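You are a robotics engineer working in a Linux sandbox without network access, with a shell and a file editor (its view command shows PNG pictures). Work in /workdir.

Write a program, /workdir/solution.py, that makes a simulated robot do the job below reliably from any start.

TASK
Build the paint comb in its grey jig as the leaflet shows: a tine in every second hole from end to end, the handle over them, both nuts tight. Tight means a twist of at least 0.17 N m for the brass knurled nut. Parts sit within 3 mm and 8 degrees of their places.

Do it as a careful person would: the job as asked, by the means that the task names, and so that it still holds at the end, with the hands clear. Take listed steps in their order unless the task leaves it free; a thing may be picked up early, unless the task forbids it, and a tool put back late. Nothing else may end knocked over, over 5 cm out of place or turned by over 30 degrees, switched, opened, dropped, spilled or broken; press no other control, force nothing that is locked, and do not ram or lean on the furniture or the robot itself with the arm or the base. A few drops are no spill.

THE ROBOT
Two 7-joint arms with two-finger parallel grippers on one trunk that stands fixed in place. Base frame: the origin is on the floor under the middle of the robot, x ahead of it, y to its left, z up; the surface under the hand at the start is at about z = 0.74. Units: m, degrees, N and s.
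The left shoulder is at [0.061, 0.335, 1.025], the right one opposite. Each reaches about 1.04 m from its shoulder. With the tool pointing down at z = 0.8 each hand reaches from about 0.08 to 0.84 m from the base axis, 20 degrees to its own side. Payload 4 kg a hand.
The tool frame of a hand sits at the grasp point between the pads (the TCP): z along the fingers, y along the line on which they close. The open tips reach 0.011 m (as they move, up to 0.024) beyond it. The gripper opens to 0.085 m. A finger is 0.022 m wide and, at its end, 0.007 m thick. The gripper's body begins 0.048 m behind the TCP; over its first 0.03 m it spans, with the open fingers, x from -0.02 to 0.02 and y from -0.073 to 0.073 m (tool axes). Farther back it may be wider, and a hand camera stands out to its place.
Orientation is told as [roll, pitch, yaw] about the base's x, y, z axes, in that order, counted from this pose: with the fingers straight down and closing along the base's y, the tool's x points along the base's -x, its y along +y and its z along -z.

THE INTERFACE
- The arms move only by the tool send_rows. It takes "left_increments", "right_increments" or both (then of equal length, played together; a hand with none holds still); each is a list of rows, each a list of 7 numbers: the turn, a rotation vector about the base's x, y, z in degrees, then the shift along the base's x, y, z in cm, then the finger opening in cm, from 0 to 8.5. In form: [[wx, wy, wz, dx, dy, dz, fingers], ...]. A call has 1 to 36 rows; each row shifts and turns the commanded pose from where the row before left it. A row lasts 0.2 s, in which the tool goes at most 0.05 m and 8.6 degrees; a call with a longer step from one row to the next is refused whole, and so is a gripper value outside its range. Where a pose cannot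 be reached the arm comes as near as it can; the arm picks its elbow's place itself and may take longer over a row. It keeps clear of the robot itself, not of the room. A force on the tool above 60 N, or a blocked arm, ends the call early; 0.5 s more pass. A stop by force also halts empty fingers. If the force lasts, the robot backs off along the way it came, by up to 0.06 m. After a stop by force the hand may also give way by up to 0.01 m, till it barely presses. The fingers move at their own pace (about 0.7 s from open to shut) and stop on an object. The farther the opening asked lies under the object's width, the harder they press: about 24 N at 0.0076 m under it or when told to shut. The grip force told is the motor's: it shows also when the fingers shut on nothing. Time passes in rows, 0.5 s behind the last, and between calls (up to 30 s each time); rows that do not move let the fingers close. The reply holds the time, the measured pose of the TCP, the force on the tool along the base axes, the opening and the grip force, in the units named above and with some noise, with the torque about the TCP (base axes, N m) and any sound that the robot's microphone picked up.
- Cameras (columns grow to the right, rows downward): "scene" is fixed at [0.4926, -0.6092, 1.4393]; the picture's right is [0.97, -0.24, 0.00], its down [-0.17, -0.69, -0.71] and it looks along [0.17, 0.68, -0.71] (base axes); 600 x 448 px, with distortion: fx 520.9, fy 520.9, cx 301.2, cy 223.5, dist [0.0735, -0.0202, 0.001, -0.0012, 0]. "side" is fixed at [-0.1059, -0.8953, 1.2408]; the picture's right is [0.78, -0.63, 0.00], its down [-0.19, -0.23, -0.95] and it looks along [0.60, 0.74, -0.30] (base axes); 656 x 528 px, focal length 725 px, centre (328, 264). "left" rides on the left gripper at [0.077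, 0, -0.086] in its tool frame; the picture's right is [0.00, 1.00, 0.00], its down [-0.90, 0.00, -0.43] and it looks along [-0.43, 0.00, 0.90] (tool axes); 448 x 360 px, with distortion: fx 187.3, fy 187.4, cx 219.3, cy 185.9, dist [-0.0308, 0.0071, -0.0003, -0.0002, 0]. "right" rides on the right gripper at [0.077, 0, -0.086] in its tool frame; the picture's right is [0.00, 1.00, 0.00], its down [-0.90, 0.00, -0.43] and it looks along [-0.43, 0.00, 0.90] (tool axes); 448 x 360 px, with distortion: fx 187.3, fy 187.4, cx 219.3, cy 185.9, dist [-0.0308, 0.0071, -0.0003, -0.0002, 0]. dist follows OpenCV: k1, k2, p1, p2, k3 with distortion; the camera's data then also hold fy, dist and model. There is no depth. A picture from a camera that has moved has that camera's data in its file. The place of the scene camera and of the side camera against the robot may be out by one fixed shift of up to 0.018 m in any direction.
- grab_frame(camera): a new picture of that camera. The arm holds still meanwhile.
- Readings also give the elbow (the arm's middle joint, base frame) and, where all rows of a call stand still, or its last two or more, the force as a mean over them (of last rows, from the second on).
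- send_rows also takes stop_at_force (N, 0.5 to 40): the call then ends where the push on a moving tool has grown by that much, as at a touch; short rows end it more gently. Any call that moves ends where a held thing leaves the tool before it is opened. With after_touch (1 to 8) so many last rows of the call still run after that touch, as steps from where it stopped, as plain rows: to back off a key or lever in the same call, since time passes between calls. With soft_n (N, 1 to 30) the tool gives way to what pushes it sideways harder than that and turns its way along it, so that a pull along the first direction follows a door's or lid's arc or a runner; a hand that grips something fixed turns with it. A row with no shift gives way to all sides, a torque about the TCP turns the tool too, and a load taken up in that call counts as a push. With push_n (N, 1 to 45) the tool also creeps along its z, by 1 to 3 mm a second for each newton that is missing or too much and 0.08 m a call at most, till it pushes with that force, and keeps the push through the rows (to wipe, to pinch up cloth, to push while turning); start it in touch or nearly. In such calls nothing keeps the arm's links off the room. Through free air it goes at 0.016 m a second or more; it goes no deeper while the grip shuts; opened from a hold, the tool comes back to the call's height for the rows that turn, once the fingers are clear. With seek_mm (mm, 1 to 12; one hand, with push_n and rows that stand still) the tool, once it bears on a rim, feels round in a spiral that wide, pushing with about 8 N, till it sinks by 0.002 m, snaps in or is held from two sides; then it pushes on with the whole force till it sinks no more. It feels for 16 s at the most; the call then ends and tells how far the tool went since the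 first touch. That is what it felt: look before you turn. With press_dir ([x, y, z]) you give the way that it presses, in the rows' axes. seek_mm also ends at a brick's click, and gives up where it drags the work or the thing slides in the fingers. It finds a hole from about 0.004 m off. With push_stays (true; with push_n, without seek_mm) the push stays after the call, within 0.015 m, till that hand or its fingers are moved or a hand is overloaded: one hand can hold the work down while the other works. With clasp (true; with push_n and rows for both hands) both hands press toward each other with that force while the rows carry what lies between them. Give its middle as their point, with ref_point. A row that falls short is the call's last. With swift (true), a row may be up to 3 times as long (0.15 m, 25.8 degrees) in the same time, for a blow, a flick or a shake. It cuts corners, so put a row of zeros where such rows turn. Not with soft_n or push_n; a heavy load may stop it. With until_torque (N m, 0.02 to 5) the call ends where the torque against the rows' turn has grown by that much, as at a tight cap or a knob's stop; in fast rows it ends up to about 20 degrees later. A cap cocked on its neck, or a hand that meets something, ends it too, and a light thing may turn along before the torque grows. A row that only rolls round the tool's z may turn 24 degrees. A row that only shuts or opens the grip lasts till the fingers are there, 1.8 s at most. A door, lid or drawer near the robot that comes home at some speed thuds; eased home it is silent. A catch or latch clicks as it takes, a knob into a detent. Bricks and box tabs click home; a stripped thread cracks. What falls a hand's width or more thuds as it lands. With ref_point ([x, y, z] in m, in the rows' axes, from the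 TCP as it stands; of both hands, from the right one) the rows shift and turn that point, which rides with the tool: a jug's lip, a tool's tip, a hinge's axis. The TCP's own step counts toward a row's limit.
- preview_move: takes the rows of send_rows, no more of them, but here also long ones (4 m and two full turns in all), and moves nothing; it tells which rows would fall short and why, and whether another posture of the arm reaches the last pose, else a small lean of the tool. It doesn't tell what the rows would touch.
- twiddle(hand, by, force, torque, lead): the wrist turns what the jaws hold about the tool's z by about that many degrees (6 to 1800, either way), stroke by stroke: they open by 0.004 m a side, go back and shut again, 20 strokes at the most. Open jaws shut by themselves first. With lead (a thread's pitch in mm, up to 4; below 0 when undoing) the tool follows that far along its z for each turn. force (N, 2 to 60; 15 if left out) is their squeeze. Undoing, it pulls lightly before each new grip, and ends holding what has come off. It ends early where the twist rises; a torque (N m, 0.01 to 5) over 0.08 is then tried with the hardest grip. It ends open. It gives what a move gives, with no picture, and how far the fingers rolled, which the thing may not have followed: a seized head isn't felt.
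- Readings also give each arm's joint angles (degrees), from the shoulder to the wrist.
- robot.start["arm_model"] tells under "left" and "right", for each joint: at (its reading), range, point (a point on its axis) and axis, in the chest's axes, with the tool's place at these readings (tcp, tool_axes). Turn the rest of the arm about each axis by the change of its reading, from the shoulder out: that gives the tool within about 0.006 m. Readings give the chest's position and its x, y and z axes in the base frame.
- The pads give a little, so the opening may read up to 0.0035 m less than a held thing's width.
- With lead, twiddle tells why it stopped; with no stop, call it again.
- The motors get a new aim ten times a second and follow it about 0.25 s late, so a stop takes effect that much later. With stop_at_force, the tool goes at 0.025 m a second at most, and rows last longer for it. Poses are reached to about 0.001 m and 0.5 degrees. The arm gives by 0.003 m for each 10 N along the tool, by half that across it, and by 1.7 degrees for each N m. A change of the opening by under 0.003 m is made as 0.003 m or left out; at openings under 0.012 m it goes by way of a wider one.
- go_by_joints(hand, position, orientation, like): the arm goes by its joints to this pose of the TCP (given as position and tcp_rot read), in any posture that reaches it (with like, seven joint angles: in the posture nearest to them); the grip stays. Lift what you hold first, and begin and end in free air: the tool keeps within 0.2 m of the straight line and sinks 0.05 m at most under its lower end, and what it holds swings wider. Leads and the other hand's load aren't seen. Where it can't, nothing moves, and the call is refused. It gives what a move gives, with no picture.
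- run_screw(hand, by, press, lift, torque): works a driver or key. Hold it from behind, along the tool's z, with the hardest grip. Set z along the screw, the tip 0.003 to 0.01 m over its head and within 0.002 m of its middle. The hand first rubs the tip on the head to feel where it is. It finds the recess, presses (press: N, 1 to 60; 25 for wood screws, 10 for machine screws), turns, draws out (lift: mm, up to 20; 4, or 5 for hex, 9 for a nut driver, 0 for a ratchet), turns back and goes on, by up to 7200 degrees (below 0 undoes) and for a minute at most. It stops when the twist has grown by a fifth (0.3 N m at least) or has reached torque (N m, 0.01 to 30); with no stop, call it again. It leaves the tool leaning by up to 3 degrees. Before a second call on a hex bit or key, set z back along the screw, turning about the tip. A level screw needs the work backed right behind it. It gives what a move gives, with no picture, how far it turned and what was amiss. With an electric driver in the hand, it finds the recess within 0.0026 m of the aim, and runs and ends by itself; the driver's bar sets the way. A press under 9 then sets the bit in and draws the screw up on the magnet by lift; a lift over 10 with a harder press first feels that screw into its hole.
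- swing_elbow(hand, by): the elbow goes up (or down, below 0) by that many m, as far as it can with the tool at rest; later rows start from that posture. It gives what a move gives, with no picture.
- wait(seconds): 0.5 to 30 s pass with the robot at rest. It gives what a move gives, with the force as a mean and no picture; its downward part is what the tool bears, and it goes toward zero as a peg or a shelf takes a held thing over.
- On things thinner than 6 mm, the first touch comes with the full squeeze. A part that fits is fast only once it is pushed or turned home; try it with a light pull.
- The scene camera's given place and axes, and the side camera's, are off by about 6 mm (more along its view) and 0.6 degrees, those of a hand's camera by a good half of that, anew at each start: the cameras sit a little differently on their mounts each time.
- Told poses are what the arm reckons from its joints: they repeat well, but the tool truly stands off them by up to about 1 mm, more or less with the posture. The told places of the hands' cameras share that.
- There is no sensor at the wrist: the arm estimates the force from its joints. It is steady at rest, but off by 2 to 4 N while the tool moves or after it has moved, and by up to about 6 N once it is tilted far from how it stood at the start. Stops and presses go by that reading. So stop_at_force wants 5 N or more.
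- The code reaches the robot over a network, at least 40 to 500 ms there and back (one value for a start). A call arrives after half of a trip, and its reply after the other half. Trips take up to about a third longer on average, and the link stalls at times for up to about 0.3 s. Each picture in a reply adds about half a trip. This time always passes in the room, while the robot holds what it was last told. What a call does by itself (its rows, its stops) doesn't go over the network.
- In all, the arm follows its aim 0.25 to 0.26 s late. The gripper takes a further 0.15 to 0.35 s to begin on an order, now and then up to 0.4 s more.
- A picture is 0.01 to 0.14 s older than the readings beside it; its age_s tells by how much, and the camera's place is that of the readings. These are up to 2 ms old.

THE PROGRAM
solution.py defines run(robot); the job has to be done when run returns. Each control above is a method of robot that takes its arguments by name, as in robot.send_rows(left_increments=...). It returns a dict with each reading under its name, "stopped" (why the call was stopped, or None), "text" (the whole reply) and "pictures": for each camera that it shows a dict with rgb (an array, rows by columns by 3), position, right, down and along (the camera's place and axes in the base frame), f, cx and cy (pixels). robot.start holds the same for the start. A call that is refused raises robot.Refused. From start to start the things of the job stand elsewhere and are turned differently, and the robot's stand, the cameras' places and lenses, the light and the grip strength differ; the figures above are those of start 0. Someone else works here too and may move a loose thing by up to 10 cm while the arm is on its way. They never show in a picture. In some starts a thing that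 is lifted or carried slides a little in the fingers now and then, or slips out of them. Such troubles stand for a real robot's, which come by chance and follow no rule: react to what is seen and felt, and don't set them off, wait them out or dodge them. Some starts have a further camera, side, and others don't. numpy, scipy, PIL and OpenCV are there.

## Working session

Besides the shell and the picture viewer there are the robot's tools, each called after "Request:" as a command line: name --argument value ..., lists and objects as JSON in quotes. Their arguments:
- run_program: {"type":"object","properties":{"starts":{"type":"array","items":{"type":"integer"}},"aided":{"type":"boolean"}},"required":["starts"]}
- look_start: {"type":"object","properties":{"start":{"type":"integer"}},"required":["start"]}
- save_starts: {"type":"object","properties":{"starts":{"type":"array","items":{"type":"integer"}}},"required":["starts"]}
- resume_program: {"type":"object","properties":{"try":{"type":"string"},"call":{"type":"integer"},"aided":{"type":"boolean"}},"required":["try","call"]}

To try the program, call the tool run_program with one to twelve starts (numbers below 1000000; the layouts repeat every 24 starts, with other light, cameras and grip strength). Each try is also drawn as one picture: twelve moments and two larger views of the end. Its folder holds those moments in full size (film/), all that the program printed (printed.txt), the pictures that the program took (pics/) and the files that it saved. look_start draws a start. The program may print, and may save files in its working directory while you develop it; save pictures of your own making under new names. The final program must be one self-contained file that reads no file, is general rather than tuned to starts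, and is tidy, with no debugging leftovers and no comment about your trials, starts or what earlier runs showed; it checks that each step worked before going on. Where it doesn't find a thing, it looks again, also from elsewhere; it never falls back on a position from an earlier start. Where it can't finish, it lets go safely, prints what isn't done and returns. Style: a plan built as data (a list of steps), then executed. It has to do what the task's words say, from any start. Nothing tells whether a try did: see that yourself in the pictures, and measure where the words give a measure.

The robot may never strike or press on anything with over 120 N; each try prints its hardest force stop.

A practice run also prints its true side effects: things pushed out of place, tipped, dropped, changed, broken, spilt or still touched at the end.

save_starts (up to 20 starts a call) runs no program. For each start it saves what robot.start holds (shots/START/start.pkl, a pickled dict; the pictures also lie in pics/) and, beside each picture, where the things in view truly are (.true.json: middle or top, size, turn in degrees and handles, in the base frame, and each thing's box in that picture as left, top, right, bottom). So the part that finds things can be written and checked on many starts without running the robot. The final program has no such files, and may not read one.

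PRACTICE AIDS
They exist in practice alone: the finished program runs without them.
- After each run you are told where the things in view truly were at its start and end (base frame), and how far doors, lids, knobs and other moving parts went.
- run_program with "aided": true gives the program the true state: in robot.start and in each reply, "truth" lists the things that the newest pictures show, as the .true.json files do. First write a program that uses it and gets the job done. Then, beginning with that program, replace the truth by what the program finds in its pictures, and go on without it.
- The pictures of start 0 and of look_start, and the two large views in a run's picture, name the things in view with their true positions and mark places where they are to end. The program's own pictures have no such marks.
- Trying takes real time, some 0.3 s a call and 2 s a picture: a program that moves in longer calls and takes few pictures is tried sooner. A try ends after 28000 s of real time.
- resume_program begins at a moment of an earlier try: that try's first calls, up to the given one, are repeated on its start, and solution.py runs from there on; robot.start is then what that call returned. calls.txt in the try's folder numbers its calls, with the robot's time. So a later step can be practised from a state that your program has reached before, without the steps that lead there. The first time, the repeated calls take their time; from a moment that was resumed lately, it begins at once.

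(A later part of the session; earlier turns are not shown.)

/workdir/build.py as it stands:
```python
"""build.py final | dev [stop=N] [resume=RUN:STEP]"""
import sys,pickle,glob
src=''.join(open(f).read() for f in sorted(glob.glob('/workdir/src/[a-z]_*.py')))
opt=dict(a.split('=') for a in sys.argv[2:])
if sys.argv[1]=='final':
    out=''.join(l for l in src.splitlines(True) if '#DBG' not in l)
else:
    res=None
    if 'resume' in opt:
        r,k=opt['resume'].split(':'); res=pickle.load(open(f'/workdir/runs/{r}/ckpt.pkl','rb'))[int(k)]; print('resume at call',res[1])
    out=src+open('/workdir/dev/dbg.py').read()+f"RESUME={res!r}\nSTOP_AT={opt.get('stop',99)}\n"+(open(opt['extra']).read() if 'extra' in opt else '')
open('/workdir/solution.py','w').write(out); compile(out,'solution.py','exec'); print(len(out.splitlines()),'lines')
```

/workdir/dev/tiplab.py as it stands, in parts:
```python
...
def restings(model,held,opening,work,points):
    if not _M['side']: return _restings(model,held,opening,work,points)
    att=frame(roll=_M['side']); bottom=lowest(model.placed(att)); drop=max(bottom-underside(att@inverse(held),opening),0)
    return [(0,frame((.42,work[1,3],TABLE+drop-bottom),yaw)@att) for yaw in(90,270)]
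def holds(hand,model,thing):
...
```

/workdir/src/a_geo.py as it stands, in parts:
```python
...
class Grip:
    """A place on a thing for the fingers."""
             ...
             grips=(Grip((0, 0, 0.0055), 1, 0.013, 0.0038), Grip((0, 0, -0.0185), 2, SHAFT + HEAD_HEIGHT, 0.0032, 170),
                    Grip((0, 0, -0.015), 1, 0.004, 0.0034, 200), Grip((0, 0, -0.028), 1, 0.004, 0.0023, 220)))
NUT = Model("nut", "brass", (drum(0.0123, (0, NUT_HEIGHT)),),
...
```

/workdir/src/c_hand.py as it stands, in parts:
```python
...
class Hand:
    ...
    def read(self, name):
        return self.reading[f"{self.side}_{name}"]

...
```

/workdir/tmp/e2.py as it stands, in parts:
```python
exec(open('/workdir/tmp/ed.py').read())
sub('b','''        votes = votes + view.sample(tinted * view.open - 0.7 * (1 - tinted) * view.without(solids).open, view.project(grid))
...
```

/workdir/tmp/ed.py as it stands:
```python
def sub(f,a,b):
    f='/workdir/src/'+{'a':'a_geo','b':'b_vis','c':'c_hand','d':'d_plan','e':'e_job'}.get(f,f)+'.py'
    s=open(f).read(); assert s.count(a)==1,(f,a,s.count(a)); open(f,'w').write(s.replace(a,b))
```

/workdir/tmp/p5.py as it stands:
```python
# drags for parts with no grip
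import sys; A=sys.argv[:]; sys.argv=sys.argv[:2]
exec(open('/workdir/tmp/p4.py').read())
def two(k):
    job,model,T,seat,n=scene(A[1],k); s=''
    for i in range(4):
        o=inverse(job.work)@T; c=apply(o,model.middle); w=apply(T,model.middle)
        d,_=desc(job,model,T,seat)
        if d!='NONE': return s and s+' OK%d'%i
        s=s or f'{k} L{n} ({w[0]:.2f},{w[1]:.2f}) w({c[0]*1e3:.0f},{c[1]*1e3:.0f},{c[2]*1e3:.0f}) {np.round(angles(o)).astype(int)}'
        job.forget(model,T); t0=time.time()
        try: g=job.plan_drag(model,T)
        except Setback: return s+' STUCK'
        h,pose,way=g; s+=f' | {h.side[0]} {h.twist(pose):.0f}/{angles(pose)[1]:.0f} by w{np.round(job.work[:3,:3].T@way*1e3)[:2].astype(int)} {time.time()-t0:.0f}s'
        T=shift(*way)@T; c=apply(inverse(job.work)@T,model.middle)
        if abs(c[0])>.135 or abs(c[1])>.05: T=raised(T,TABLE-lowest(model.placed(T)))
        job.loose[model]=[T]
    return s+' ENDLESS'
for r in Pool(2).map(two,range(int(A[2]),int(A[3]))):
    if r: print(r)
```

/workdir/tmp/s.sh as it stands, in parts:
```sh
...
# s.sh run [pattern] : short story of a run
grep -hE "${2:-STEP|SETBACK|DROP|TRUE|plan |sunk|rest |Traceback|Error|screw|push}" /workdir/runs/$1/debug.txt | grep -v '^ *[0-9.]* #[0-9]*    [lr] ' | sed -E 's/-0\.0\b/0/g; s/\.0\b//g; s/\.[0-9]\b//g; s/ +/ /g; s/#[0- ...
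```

```bash
cd /workdir; diff -r src tmp/src_ctx_n4 | grep -c '^[<>]'; cat > tmp/e1.py <<'E'
exec(open('/workdir/tmp/ed.py').read())
sub('a','''                    *(Grip((0, 0, z), 1, 0.004, depth, 200) for z, depth in ((-0.02, 0.0028), (-0.038, 0.0013)))))''',
'''                    Grip((0, 0, -0.015), 1, 0.004, 0.0034, 200), Grip((0, 0, -0.028), 1, 0.004, 0.0023, 220)))''')
E
python tmp/e1.py; python build.py dev; python tmp/p5.py t 0 200 > tmp/p5t.txt; grep -c . tmp/p5t.txt; grep STUCK tmp/p5t.txt; grep -h "rest \|preview" runs/051_start12/debug.txt | head -5 | cut -c1-260
```

```text
52
1884 lines
14
9 L9 (0.70,0.32) w(-68,19,-35) [10 84  0] STUCK
68 L20 (0.70,0.19) w(8,20,-35) [154  84   0] STUCK
74 L2 (0.71,0.14) w(7,32,-35) [-29  84   0] STUCK
115 L19 (0.64,0.17) w(33,8,-35) [26 84  0] STUCK
146 L2 (0.70,0.11) w(40,20,-35) [-150   84    0] STUCK
163 L19 (0.65,0.25) w(-53,18,-35) [10 84  0] STUCK
167 L23 (0.74,0.10) w(48,13,-35) [146  84   0] STUCK
180 L12 (0.64,0.05) w(54,10,-35) [165  84   0] STUCK
  68.9 #35 rest (578.0 333.4 740.5|-152.1 -0.2 -0.3) (578.1 333.3 768.3|-152.1 0.2 -0.3)
 108.1 #57 rest (577.9 333.0 740.7|-152.1 -0.3 -0.3) (578.7 333.3 768.2|-152.1 0.1 -0.3)
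 148.5 #80 rest (578.2 333.1 740.3|-152.1 -0.2 -0.1) (579.4 333.7 767.6|-152.1 0.3 -0.1)
 186.9 #101 rest (577.5 334.0 740.6|-152.0 -0.3 -0.0) (577.7 334.1 768.3|-152.0 0.1 0.0)
```

```bash
cd /workdir; sed -i 's/frame((.42,work\[1,3\],TABLE+drop-bottom),yaw)@att) for yaw in(90,270)\]/frame((.455,work[1,3],TABLE+drop-bottom),yaw)@att) for yaw in range(0,360,45)]/' dev/tiplab.py; python build.py dev extra=dev/tiplab.py
```

```text
1918 lines
```

Request:
run_program --starts '[12,9,13,1,2]' --aided true

```text
start 12: the program ran to its end; ended at 139 s after 78 calls; force stops 0; side effects: none; picture: runs/052_start12/film.png
truly, at the start (base frame, m): grey comb jig middle [0.628, 0.1, 0.77], turned -90.0 degrees; drilled comb bar middle [0.578, 0.334, 0.772], turned 28.0 degrees; green-headed tine middle [0.528, -0.155, 0.78], turned -90.0 degrees; green-headed tine middle [0.578, -0.155, 0.78], turned -90.0 degrees; green-headed tine middle [0.628, -0.155, 0.78], turned -90.0 degrees; green-headed tine middle [0.678, -0.155, 0.78], turned -90.0 degrees; green-headed tine middle [0.728, -0.155, 0.78], turned -90.0 degrees; teal comb handle middle [0.578, 0.521, 0.768], turned -93.0 degrees; brass knurled nut middle [0.584, -0.118, 0.754], turned 169.0 degrees; brass knurled nut middle [0.672, -0.119, 0.754], turned -174.0 degrees; comb tine board middle [0.628, -0.2, 0.769], turned -90.0 degrees
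truly, at the end (base frame, m): grey comb jig middle [0.628, 0.1, 0.77], turned -90.0 degrees; drilled comb bar middle [0.455, 0.12, 0.763], turned -4.0 degrees; green-headed tine middle [0.528, -0.155, 0.78], turned -90.0 degrees; green-headed tine middle [0.578, -0.155, 0.78], turned -90.0 degrees; green-headed tine middle [0.628, -0.155, 0.78], turned -90.0 degrees; green-headed tine middle [0.678, -0.155, 0.78], turned -90.0 degrees; green-headed tine middle [0.728, -0.155, 0.78], turned -90.0 degrees; teal comb handle middle [0.578, 0.521, 0.768], turned -93.0 degrees; brass knurled nut middle [0.584, -0.118, 0.754], turned 169.0 degrees; brass knurled nut middle [0.672, -0.119, 0.754], turned -174.0 degrees; comb bar board middle [0.624, 0.403, 0.744], turned -86.0 degrees
The comb is built.

start 9: the program ran to its end; ended at 234 s after 121 calls; force stops 0; side effects: none; picture: runs/052_start9/film.png
truly, at the start (base frame, m): grey comb jig middle [0.678, 0.25, 0.77], turned -90.0 degrees; drilled comb bar middle [0.65, 0.486, 0.772], turned 0.0 degrees; green-headed tine middle [0.578, -0.005, 0.78], turned -90.0 degrees; green-headed tine middle [0.628, -0.005, 0.78], turned -90.0 degrees; green-headed tine middle [0.678, -0.005, 0.78], turned -90.0 degrees; green-headed tine middle [0.728, -0.005, 0.78], turned -90.0 degrees; green-headed tine middle [0.778, -0.005, 0.78], turned -90.0 degrees; teal comb handle middle [0.681, 0.616, 0.771], turned -169.0 degrees; brass knurled nut middle [0.631, -0.077, 0.754], turned -107.0 degrees; brass knurled nut middle [0.728, -0.095, 0.754], turned -90.0 degrees; comb tine board middle [0.678, -0.05, 0.769], turned -90.0 degrees; comb bar board middle [0.65, 0.536, 0.744], turned -90.0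 degrees; comb leaflet middle [0.943, 0.25, 0.873], turned -90.0 degrees
truly, at the end (base frame, m): grey comb jig middle [0.678, 0.25, 0.77], turned -90.0 degrees; drilled comb bar middle [0.452, 0.274, 0.763], turned -5.0 degrees; green-headed tine middle [0.578, -0.005, 0.78], turned -90.0 degrees; green-headed tine middle [0.628, -0.005, 0.78], turned -90.0 degrees; green-headed tine middle [0.678, -0.005, 0.78], turned -90.0 degrees; green-headed tine middle [0.728, -0.005, 0.78], turned -90.0 degrees; green-headed tine middle [0.778, -0.005, 0.78], turned -90.0 degrees; teal comb handle middle [0.681, 0.616, 0.771], turned -169.0 degrees; brass knurled nut middle [0.631, -0.077, 0.754], turned -107.0 degrees; brass knurled nut middle [0.728, -0.095, 0.754], turned -90.0 degrees; comb bar board middle [0.65, 0.536, 0.744], turned -90.0 degrees
The comb is built.

start 13: the program ran to its end; ended at 517 s after 282 calls; force stops 0; side effects: none; picture: runs/052_start13/film.png
truly, at the start (base frame, m): grey comb jig middle [0.628, 0.05, 0.77], turned -90.0 degrees; drilled comb bar middle [0.567, 0.324, 0.772], turned 9.0 degrees; green-headed tine middle [0.529, -0.191, 0.78], turned -92.0 degrees; green-headed tine middle [0.579, -0.192, 0.78], turned -92.0 degrees; green-headed tine middle [0.629, -0.194, 0.78], turned -92.0 degrees; green-headed tine middle [0.679, -0.196, 0.78], turned -92.0 degrees; green-headed tine middle [0.729, -0.197, 0.78], turned -92.0 degrees; teal comb handle middle [0.622, 0.434, 0.771], turned -13.0 degrees; brass knurled nut middle [0.576, -0.282, 0.754], turned -92.0 degrees; brass knurled nut middle [0.674, -0.245, 0.754], turned -113.0 degrees; comb tine board middle [0.628, -0.239, 0.769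], turned -92.0 degrees
truly, at the end (base frame, m): grey comb jig middle [0.628, 0.05, 0.77], turned -90.0 degrees; drilled comb bar middle [0.567, 0.324, 0.772], turned 9.0 degrees; green-headed tine middle [0.529, -0.191, 0.78], turned -92.0 degrees; green-headed tine middle [0.579, -0.192, 0.78], turned -92.0 degrees; green-headed tine middle [0.629, -0.194, 0.78], turned -92.0 degrees; green-headed tine middle [0.679, -0.196, 0.78], turned -92.0 degrees; green-headed tine middle [0.729, -0.197, 0.78], turned -92.0 degrees; teal comb handle middle [0.442, 0.041, 0.762], turned 44.0 degrees; brass knurled nut middle [0.576, -0.282, 0.754], turned -92.0 degrees; brass knurled nut middle [0.674, -0.245, 0.754], turned -113.0 degrees; comb bar board middle [0.628, 0.35, 0.744], turned -90.0 degrees; comb tine board middle [0.628, -0.239, 0.769], turned -92.0 degrees
topple: the handle slipped out of the fingers
The comb is built.

start 1: the program ran to its end; ended at 398 s after 199 calls; force stops 0; side effects: none; picture: runs/052_start1/film.png
truly, at the start (base frame, m): grey comb jig middle [0.678, 0.15, 0.77], turned -90.0 degrees; drilled comb bar middle [0.661, 0.422, 0.772], turned -13.0 degrees; green-headed tine middle [0.572, -0.101, 0.78], turned -89.0 degrees; green-headed tine middle [0.622, -0.1, 0.78], turned -89.0 degrees; green-headed tine middle [0.672, -0.098, 0.78], turned -89.0 degrees; green-headed tine middle [0.722, -0.097, 0.78], turned -89.0 degrees; green-headed tine middle [0.772, -0.096, 0.78], turned -89.0 degrees; teal comb handle middle [0.615, 0.569, 0.771], turned -176.0 degrees; brass knurled nut middle [0.616, -0.17, 0.754], turned -24.0 degrees; brass knurled nut middle [0.709, -0.06, 0.754], turned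 59.0 degrees; comb tine board middle [0.673, -0.143, 0.769], turned -89.0 degrees
truly, at the end (base frame, m): grey comb jig middle [0.678, 0.15, 0.77], turned -90.0 degrees; drilled comb bar middle [0.661, 0.422, 0.772], turned -13.0 degrees; green-headed tine middle [0.572, -0.101, 0.78], turned -89.0 degrees; green-headed tine middle [0.622, -0.1, 0.78], turned -89.0 degrees; green-headed tine middle [0.672, -0.098, 0.78], turned -89.0 degrees; green-headed tine middle [0.722, -0.097, 0.78], turned -89.0 degrees; green-headed tine middle [0.772, -0.096, 0.78], turned -89.0 degrees; teal comb handle middle [0.426, 0.14, 0.762], turned 136.0 degrees; brass knurled nut middle [0.616, -0.17, 0.754], turned -24.0 degrees; brass knurled nut middle [0.709, -0.06, 0.754], turned 59.0 degrees; comb bar board middle [0.622, 0.475, 0.744], turned -78.0 degrees
The comb is built.

start 2: the program ran to its end; ended at 440 s after 260 calls; force stops 0; side effects: none; picture: runs/052_start2/film.png
truly, at the start (base frame, m): grey comb jig middle [0.678, 0.15, 0.77], turned -90.0 degrees; drilled comb bar middle [0.68, 0.403, 0.772], turned -10.0 degrees; green-headed tine middle [0.58, -0.132, 0.78], turned -90.0 degrees; green-headed tine middle [0.63, -0.133, 0.78], turned -90.0 degrees; green-headed tine middle [0.68, -0.133, 0.78], turned -90.0 degrees; green-headed tine middle [0.73, -0.133, 0.78], turned -90.0 degrees; green-headed tine middle [0.78, -0.134, 0.78], turned -90.0 degrees; teal comb handle middle [0.69, 0.54, 0.768], turned 164.0 degrees; brass knurled nut middle [0.629, -0.223, 0.754], turned -90.0 degrees; brass knurled nut middle [0.735, -0.212, 0.754], turned -80.0 degrees; comb tine board middle [0.68, -0.178, 0.769], turned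 -90.0 degrees; comb bar board middle [0.652, 0.437, 0.744], turned -82.0 degrees; comb leaflet middle [0.939, 0.162, 0.873], turned -89.0 degrees
truly, at the end (base frame, m): grey comb jig middle [0.678, 0.15, 0.77], turned -90.0 degrees; drilled comb bar middle [0.68, 0.403, 0.772], turned -10.0 degrees; green-headed tine middle [0.401, 0.143, 0.744], turned 162.0 degrees; green-headed tine middle [0.63, -0.133, 0.78], turned -90.0 degrees; green-headed tine middle [0.68, -0.133, 0.78], turned -90.0 degrees; green-headed tine middle [0.73, -0.133, 0.78], turned -90.0 degrees; green-headed tine middle [0.78, -0.134, 0.78], turned -90.0 degrees; teal comb handle middle [0.69, 0.54, 0.768], turned 164.0 degrees; brass knurled nut middle [0.629, -0.223, 0.754], turned -90.0 degrees; brass knurled nut middle [0.735, -0.212, 0.754], turned -80.0 degrees; comb bar board middle [0.652, 0.437, 0.744], turned -82.0 degrees
The comb is built.
```

```bash
cd /workdir; for r in runs/052_*; do echo $r; grep -hE "LAB|SETBACK|Error" $r/debug.txt | sed -E 's/\.[0-9]\b//g; s/ +/ /g' | grep -v "picked" | cut -c1-130; done
```

```text
runs/052_start1
 106 #51 LAB handle side 68 None (614 569 748|-175 0 0) -> (455 166 757|-179 0 100)
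 153 #75 LAB handle side 0 None (455 166 757|-179 0 100) -> (428 141 739|134 0 -0)
 198 #98 LAB handle side -68 None (428 141 739|134 0 -0) -> (445 141 757|135 -0 -101)
 244 #123 LAB handle side 0 None (445 141 757|135 -0 -101) -> (440 163 740|136 -0 0)
 295 #149 LAB handle side 68 None (440 163 740|136 -0 0) -> (455 164 757|-180 0 101)
 344 #173 LAB handle side 0 None (455 164 757|-180 0 101) -> (456 170 757|135 0 100)
 394 #198 LAB handle side 0 None (456 170 757|135 0 100) -> (426 140 739|136 -0 -0)
runs/052_start12
 97 #50 LAB bar side 68 None (578 333 749|-152 -0 0) -> (455 91 739|179 -0 -0)
 130 #74 LAB bar side -68 None (455 91 739|179 -0 -0) -> (455 119 739|176 -0 0)
 130 #74 LAB none None
 130 #74 LAB none None
runs/052_start13
 92 #50 LAB handle side 68 None (622 434 748|167 0 0) -> (454 73 756|178 -0 100)
 141 #81 LAB handle side 0 None (454 73 756|178 -0 100) -> (426 107 739|133 -0 -0)
 162 #92 SETBACK topple the handle slipped out of the fingers 
 235 #127 LAB handle side -68 None (454 15 739|174 -0 0) -> (455 70 757|-178 -0 100)
 301 #167 LAB handle side 0 None (455 70 757|-178 -0 100) -> (439 39 741|-134 0 -0)
 344 #192 LAB handle side 68 None (439 39 741|-134 0 -0) -> (454 40 757|-179 0 -101)
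 411 #226 LAB handle side 0 None (454 40 757|-179 0 -101) -> (443 60 739|136 -0 -0)
 454 #249 LAB handle side -68 None (443 60 739|136 -0 -0) -> (453 71 757|-179 -0 100)
 511 #281 LAB handle side 0 None (453 71 757|-179 -0 100) -> (440 39 740|-135 0 0)
runs/052_start2
 96 #53 LAB tine side 0 None (580 -132 799|0 0 0) -> (400 160 746|-87 84 0)
 132 #76 LAB tine side 0 (2, 0) (400 160 746|-87 84 0) -> (402 161 746|-89 84 0)
 185 #103 LAB tine side 0 (3, 0) (402 161 746|-89 84 0) -> (398 161 746|-87 84 0)
 223 #126 LAB tine side 0 (2, -25) (398 161 746|-87 84 0) -> (400 162 746|-88 84 0)
 260 #148 LAB tine side 0 (3, -25) (400 162 746|-88 84 0) -> (400 162 746|-86 84 0)
 305 #180 LAB tine side 0 (2, -45) (400 162 746|-86 84 0) -> (401 161 746|-88 84 0)
 347 #204 LAB tine side 0 (3, -45) (401 161 746|-88 84 0) -> (400 163 746|-86 84 0)
 387 #235 LAB tine side 0 (2, -60) (400 163 746|-86 84 0) -> (401 161 746|-87 84 0)
 430 #258 LAB tine side 0 (3, -60) (401 161 746|-87 84 0) -> (400 161 746|-87 84 0)
runs/052_start9
 96 #49 LAB bar side 68 None (650 486 749|179 -0 0) -> (454 244 740|177 -0 -0)
 141 #73 LAB bar side -68 None (454 244 740|177 -0 -0) -> (454 255 740|-178 -0 0)
 184 #97 LAB bar side 68 None (454 255 740|-178 -0 0) -> (455 243 740|173 -0 0)
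 229 #120 LAB bar side -68 None (455 243 740|173 -0 0) -> (453 273 740|175 -0 0)
```

```bash
cd /workdir && wc -l src/*.py && cat build.py && cat src/a_geo.py
```

```text
  280 src/a_geo.py
  484 src/b_vis.py
  274 src/c_hand.py
  148 src/d_plan.py
  643 src/e_job.py
 1829 total
"""build.py final | dev [stop=N] [resume=RUN:STEP]"""
import sys,pickle,glob
src=''.join(open(f).read() for f in sorted(glob.glob('/workdir/src/[a-z]_*.py')))
opt=dict(a.split('=') for a in sys.argv[2:])
if sys.argv[1]=='final':
    out=''.join(l for l in src.splitlines(True) if '#DBG' not in l)
else:
    res=None
    if 'resume' in opt:
        r,k=opt['resume'].split(':'); res=pickle.load(open(f'/workdir/runs/{r}/ckpt.pkl','rb'))[int(k)]; print('resume at call',res[1])
    out=src+open('/workdir/dev/dbg.py').read()+f"RESUME={res!r}\nSTOP_AT={opt.get('stop',99)}\n"+(open(opt['extra']).read() if 'extra' in opt else '')
open('/workdir/solution.py','w').write(out); compile(out,'solution.py','exec'); print(len(out.splitlines()),'lines')
"""Builds the paint comb in its jig: the bar, five tines, the handle and two nuts.

Poses are 4 x 4 matrices in the base frame, lengths are in metres and angles in degrees.
The frame of a hand sits at the TCP, with z towards the wrist, y along the line on which
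the fingers close and x away from the camera. The frame of a thing sits under its middle,
with x along its length; that of a tine sits under its head.
"""
import copy
from contextlib import suppress
from dataclasses import dataclass, replace
from functools import lru_cache
from itertools import product
from math import acos, asin, atan2, cos, degrees, hypot, radians, sin, tan

import cv2
import numpy as np
from scipy import fft, ndimage
from scipy.spatial import ConvexHull, cKDTree
from scipy.spatial.transform import Rotation


# ------------------------------------------------------------------ geometry

def frame(position=(0, 0, 0), yaw=0.0, lean=0.0, roll=0.0):
    """A pose; with a positive lean a hand's fingers point forwards, along its x."""
    (cy, sy), (cl, sl), (cr, sr) = ((cos(radians(angle)), sin(radians(angle))) for angle in (yaw, lean, roll))
    return np.array([[cy * cl, -cy * sl * sr - sy * cr, sy * sr - cy * sl * cr, position[0]],
                     [sy * cl, cy * cr - sy * sl * sr, -sy * sl * cr - cy * sr, position[1]],
                     [sl, cl * sr, cl * cr, position[2]],
                     [0, 0, 0, 1.0]])


def shift(x=0.0, y=0.0, z=0.0):
    return frame((x, y, z))


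def raised(pose, height):
    return shift(z=height) @ pose


def angles(pose):
    """Yaw, lean and roll of a pose."""
    return np.degrees([atan2(pose[1, 0], pose[0, 0]), atan2(pose[2, 0], hypot(*pose[:2, 0])), atan2(*pose[2, 1:3])])


def bearing(vector):
    return degrees(atan2(vector[1], vector[0]))


def nudge(step):
    """The small motion given by a shift and a rotation vector in radians."""
    pose = np.eye(4)
    pose[:3, :3] = cv2.Rodrigues(np.array(step[3:], float))[0]
    pose[:3, 3] = step[:3]
    return pose


def inverse(pose):
    return np.linalg.inv(pose)


def apply(pose, points):
    return np.asarray(points, float) @ pose[:3, :3].T + pose[:3, 3]


def apart(one, other):
    """The level distance between two poses."""
    return float(np.linalg.norm(one[:2, 3] - other[:2, 3]))


def turn_between(one, other):
    return degrees(acos(np.clip((np.sum(one[:3, :3] * other[:3, :3]) - 1) / 2, -1, 1)))


def tilt(pose):
    return degrees(acos(np.clip(pose[2, 2], -1, 1)))


def wrap(angle, period=360.0):
    return (angle + period / 2) % period - period / 2


def longest_direction(points, weights=None):
    return np.linalg.eigh(np.cov(np.transpose(points), aweights=weights))[1][:, -1]


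def leeway(x, y, z, roll=0.0, lean=0.0, yaw=0.0):
    """How far a pose may be out along and about its own axes, in millimetres and degrees."""
    return np.r_[np.array([x, y, z]) / 1000, np.radians([roll, lean, yaw])]


def ramp(value, low, high):
    return np.clip((value - low) / (high - low), 0, 1)


def box(xs, ys, zs):
    return np.array([(x, y, z) for x in xs for y in ys for z in zs], float)


def drum(radius, zs, x=0.0):
    turn = np.linspace(0, 2 * np.pi, 20, endpoint=False)
    return np.array([(x + radius * np.cos(a), radius * np.sin(a), z) for a in turn for z in zs])


def span(half):
    return -half, half


# ------------------------------------------------------------------ the things

TABLE = 0.740
BOARD = TABLE + 0.009
NEAR_EDGE = 0.345             # nothing is laid on the table nearer to the robot than this
BEHIND_JIG = 0.13             # nor farther behind the jig's middle, where the leaflet stands
RACK_HEIGHT = 0.050
POCKET_FLOOR = 0.052          # over the table
POCKET_DEPTH = 0.009
BAR_HEIGHT = 0.016
HOLE_PITCH = 0.0175
STUD_PLACES = (-0.094, 0.094)
STUD_HEIGHT = 0.031
SHAFT = 0.048
HEAD_HEIGHT = 0.011
LYING_TILT = 84.5             # of a tine that lies on its head's rim and its tip
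LYING_HEIGHT = 0.0068         # of the middle of its head then
PLATE_HEIGHT = 0.019          # of the handle, where the nuts bear
NUT_HEIGHT = 0.011
THREAD_PITCH = 0.001
THREAD_LENGTH = 0.006         # from where a nut first rests down to the handle


@dataclass(frozen=True)
class Grip:
    """A place on a thing for the fingers."""
    centre: tuple
    axis: int                 # the axis of the thing along which they close; on round things 1 is any across its z
    width: float
    depth: float              # how far the fingertips go past the centre
    cost: float = 0.0


@dataclass(frozen=True, eq=False)
class Model:
    name: str
    tint: str                 # the colour class of its surface
    solids: tuple             # convex pieces, as their corners
    plan: tuple               # length and width seen from above, and the height of that outline
    levels: tuple             # the heights at which it stands upright, the likeliest first
    freedom: np.ndarray       # how far it may be from a first guess
    least_score: float
    count: int = 1
    rods: tuple = ()          # thin steel parts, which its silhouette leaves out: x, radius and the ends' heights
    holes: tuple = ()
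    bore: float = 0.0
    grips: tuple = ()

    @property
    def is_round(self):
        return self.plan[0] == self.plan[1]

    @property
    def middle(self):
        return np.array([0, 0, max(solid[:, 2].max() for solid in self.solids) / 2])

    def placed(self, pose):
        rods = [drum(radius, heights, x) for x, radius, heights in self.rods]
        return [apply(pose, solid) for solid in (*self.solids, *rods)]

    def moved(self, pose):
        return replace(self, solids=tuple(apply(pose, solid) for solid in self.solids), rods=(),
                       holes=tuple(apply(pose, hole) for hole in self.holes))


JIG = Model("jig", "dark",
            (box(span(0.135), span(0.05), (0, 0.010)),
             *(box((s * 0.0875, s * 0.1158), span(0.0205), (0.010, POCKET_FLOOR + POCKET_DEPTH)) for s in (-1, 1))),
            (0.27, 0.10, 0.010), (TABLE,), leeway(10, 10, 0, 0, 0, 4), 0.6)
BAR = Model("bar", "beech", (box(span(0.11), span(0.014), (0, BAR_HEIGHT)),),
            (0.22, 0.030, 0.012), (BOARD, TABLE), leeway(10, 10, 5, 0, 1.5, 4), 0.55,
            rods=tuple((x, 0.003, (BAR_HEIGHT, BAR_HEIGHT + STUD_HEIGHT)) for x in STUD_PLACES),
            holes=tuple((k * HOLE_PITCH, 0, BAR_HEIGHT) for k in range(-4, 5)), bore=0.0044,
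            grips=tuple(Grip((x, 0, 0.008), axis, width, depth, 400 * abs(x)) for x in (0, -0.03, 0.03, -0.06, 0.06)
                        for axis, width, depth in ((1, 0.028, 0.004), (2, BAR_HEIGHT, 0.001))))
HANDLE = Model("handle", "teal",
               (box(span(0.1098), span(0.0138), (HEAD_HEIGHT, PLATE_HEIGHT)),
                box(span(0.042), span(0.0077), (PLATE_HEIGHT, 0.0442)),
                *(box((s * 0.082, s * 0.1098), span(0.0138), (0, HEAD_HEIGHT)) for s in (-1, 1))),
               (0.22, 0.030, 0.017), (BOARD, TABLE), leeway(10, 10, 5, 0, 2.5, 4), 0.55,
               holes=tuple((x, 0, PLATE_HEIGHT) for x in STUD_PLACES), bore=0.007,
               grips=(Grip((0, 0, 0.0316), 1, 0.018, 0.0086),
                      *(Grip((x, 0, 0.0278), 2, 0.0335, 0.003, 400 * abs(x)) for x in (0, -0.028, 0.028)),
                      *(Grip((x, 0, 0.015), 1, 0.028, 0.004, 40 + 400 * abs(x)) for x in (0, -0.06, 0.06))))
RACK = Model("rack", "beech", (box(span(0.11), span(0.011), (0, RACK_HEIGHT)),),
             (0.22, 0.030, 0.040), (BOARD,), leeway(10, 10, 0, 0, 0, 4), 0.5)
TINE = Model("tine", "green", (drum(0.0063, (0, HEAD_HEIGHT)),),
             (0.014, 0.014, 0.0055), (BOARD + RACK_HEIGHT, TABLE + POCKET_FLOOR + BAR_HEIGHT), leeway(5, 5, 0), 0.6,
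             count=5, rods=((0, 0.002, (-SHAFT, 0)),),
             grips=(Grip((0, 0, 0.0055), 1, 0.013, 0.0038), Grip((0, 0, -0.0185), 2, SHAFT + HEAD_HEIGHT, 0.0032, 170),
                    Grip((0, 0, -0.015), 1, 0.004, 0.0034, 200), Grip((0, 0, -0.028), 1, 0.004, 0.0023, 220)))
NUT = Model("nut", "brass", (drum(0.0123, (0, NUT_HEIGHT)),),
            (0.026, 0.026, 0.0055), (BOARD, TABLE), leeway(5, 5, 0), 0.6, count=2,
            grips=(Grip((0, 0, 0.0055), 1, 0.0245, 0.0035),))
STUD = Model("stud", "not teal", (drum(0.003, (0, STUD_HEIGHT - PLATE_HEIGHT)),),
             (0.006, 0.006, 0.012), (), leeway(2.5, 2.5, 0), 0.5)
OTHER_FACE = frame((0, 0, NUT_HEIGHT), roll=180)


def on_clear_table(pose):
    """Whether a thing lies on the strip of bare table in front of the robot."""
    return pose[0, 3] < 0.425 and pose[2, 3] < TABLE + 0.015


@lru_cache(maxsize=64)
def filling(model):
    """Points that fill a thing."""
    points = []
    for solid in model.placed(np.eye(4)):
        low, high = solid.min(0), solid.max(0)
        inside = box(*(np.linspace(a, b, int((b - a) / 0.008) + 2) for a, b in zip(low, high)))
        if len(solid) > 8:
            out = inside[:, :2] - (low + high)[:2] / 2
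            inside[:, :2] -= out * (1 - (high - low)[0] / np.maximum(2 * np.hypot(*out.T), (high - low)[0]))[:, None]
        points.append(inside)
    return np.vstack(points)


# ------------------------------------------------------------------ the gripper

def fingertip(opening):
    """How far the fingertips reach beyond the TCP."""
    return np.sqrt(0.0568 ** 2 - (opening / 2 - 0.00545) ** 2) - 0.032


def finger_solids(opening):
    """The fingers and their links, as convex pieces in the frame of the hand."""
    tip, half = -fingertip(opening), opening / 2
    solids = [box(span(0.02), span(0.04), (0.055, 0.08))]
    for s in (-1, 1):
        pad = box(span(0.011), (s * half, s * (half + 0.007)), (tip, tip + 0.038))
        back = box(span(0.008), (s * (half + 0.007), s * (half + 0.018)), (tip + 0.014, tip + 0.05))
        joint = box(span(0.0195), (s * (half + 0.003), s * (half + 0.016)), (tip + 0.044, tip + 0.06))
        link = box(span(0.014), (s * (half + 0.016), s * (half + 0.036)), (tip + 0.046, tip + 0.06))
        knuckle = box(span(0.0195), (s * 0.010, s * (0.045 + half / 2)), (0.066, 0.08))
        solids += [np.vstack([pad, back]), np.vstack([joint, link, knuckle])]
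    return solids


@lru_cache
def gripper_hulls(opening):
    body = box(span(0.045), span(0.045), (0.08, 0.25))
    camera = box((-0.105, -0.04), span(0.045), (0.072, 0.125))
    return [(solid, np.unique(ConvexHull(solid).equations.round(6), axis=0))
            for solid in finger_solids(opening) + [body, camera]]


def lowest(solids):
    return min(solid[:, 2].min() for solid in solids)


def underside(hand_pose, opening):
    """The height of the gripper's lowest point."""
    return lowest(apply(hand_pose, solid) for solid, _ in gripper_hulls(opening))


def clearance(hand_pose, opening, points):
    """The distance from the gripper to the nearest of the points, up to a centimetre; those under it do not count."""
    local = apply(inverse(hand_pose), points[points[:, 2] > underside(hand_pose, opening) - 0.001])
    local = local[(abs(local[:, 1]) < 0.09) & (abs(local[:, 0] + 0.03) < 0.085)]
    return min((faces[:, :3] @ local.T + faces[:, 3:]).max(0).min(initial=0.01) for _, faces in gripper_hulls(opening))


@lru_cache(maxsize=None)
def grasp(grip, lean):
    """The pose of a leaning hand, counted from a grip's centre, which lies midway between the pads' edges."""
    slope = max(tan(radians(abs(lean))), 1e-6)
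    ahead = (min(grip.depth / slope, 0.022 * hypot(1, slope) - grip.depth * slope) - grip.depth * slope) / 2
    sign = 1 if lean > 0 else -1
    return frame((-sign * ahead, 0, -grip.depth), lean=lean) @ shift(sign * 0.011, 0, fingertip(grip.width))
```

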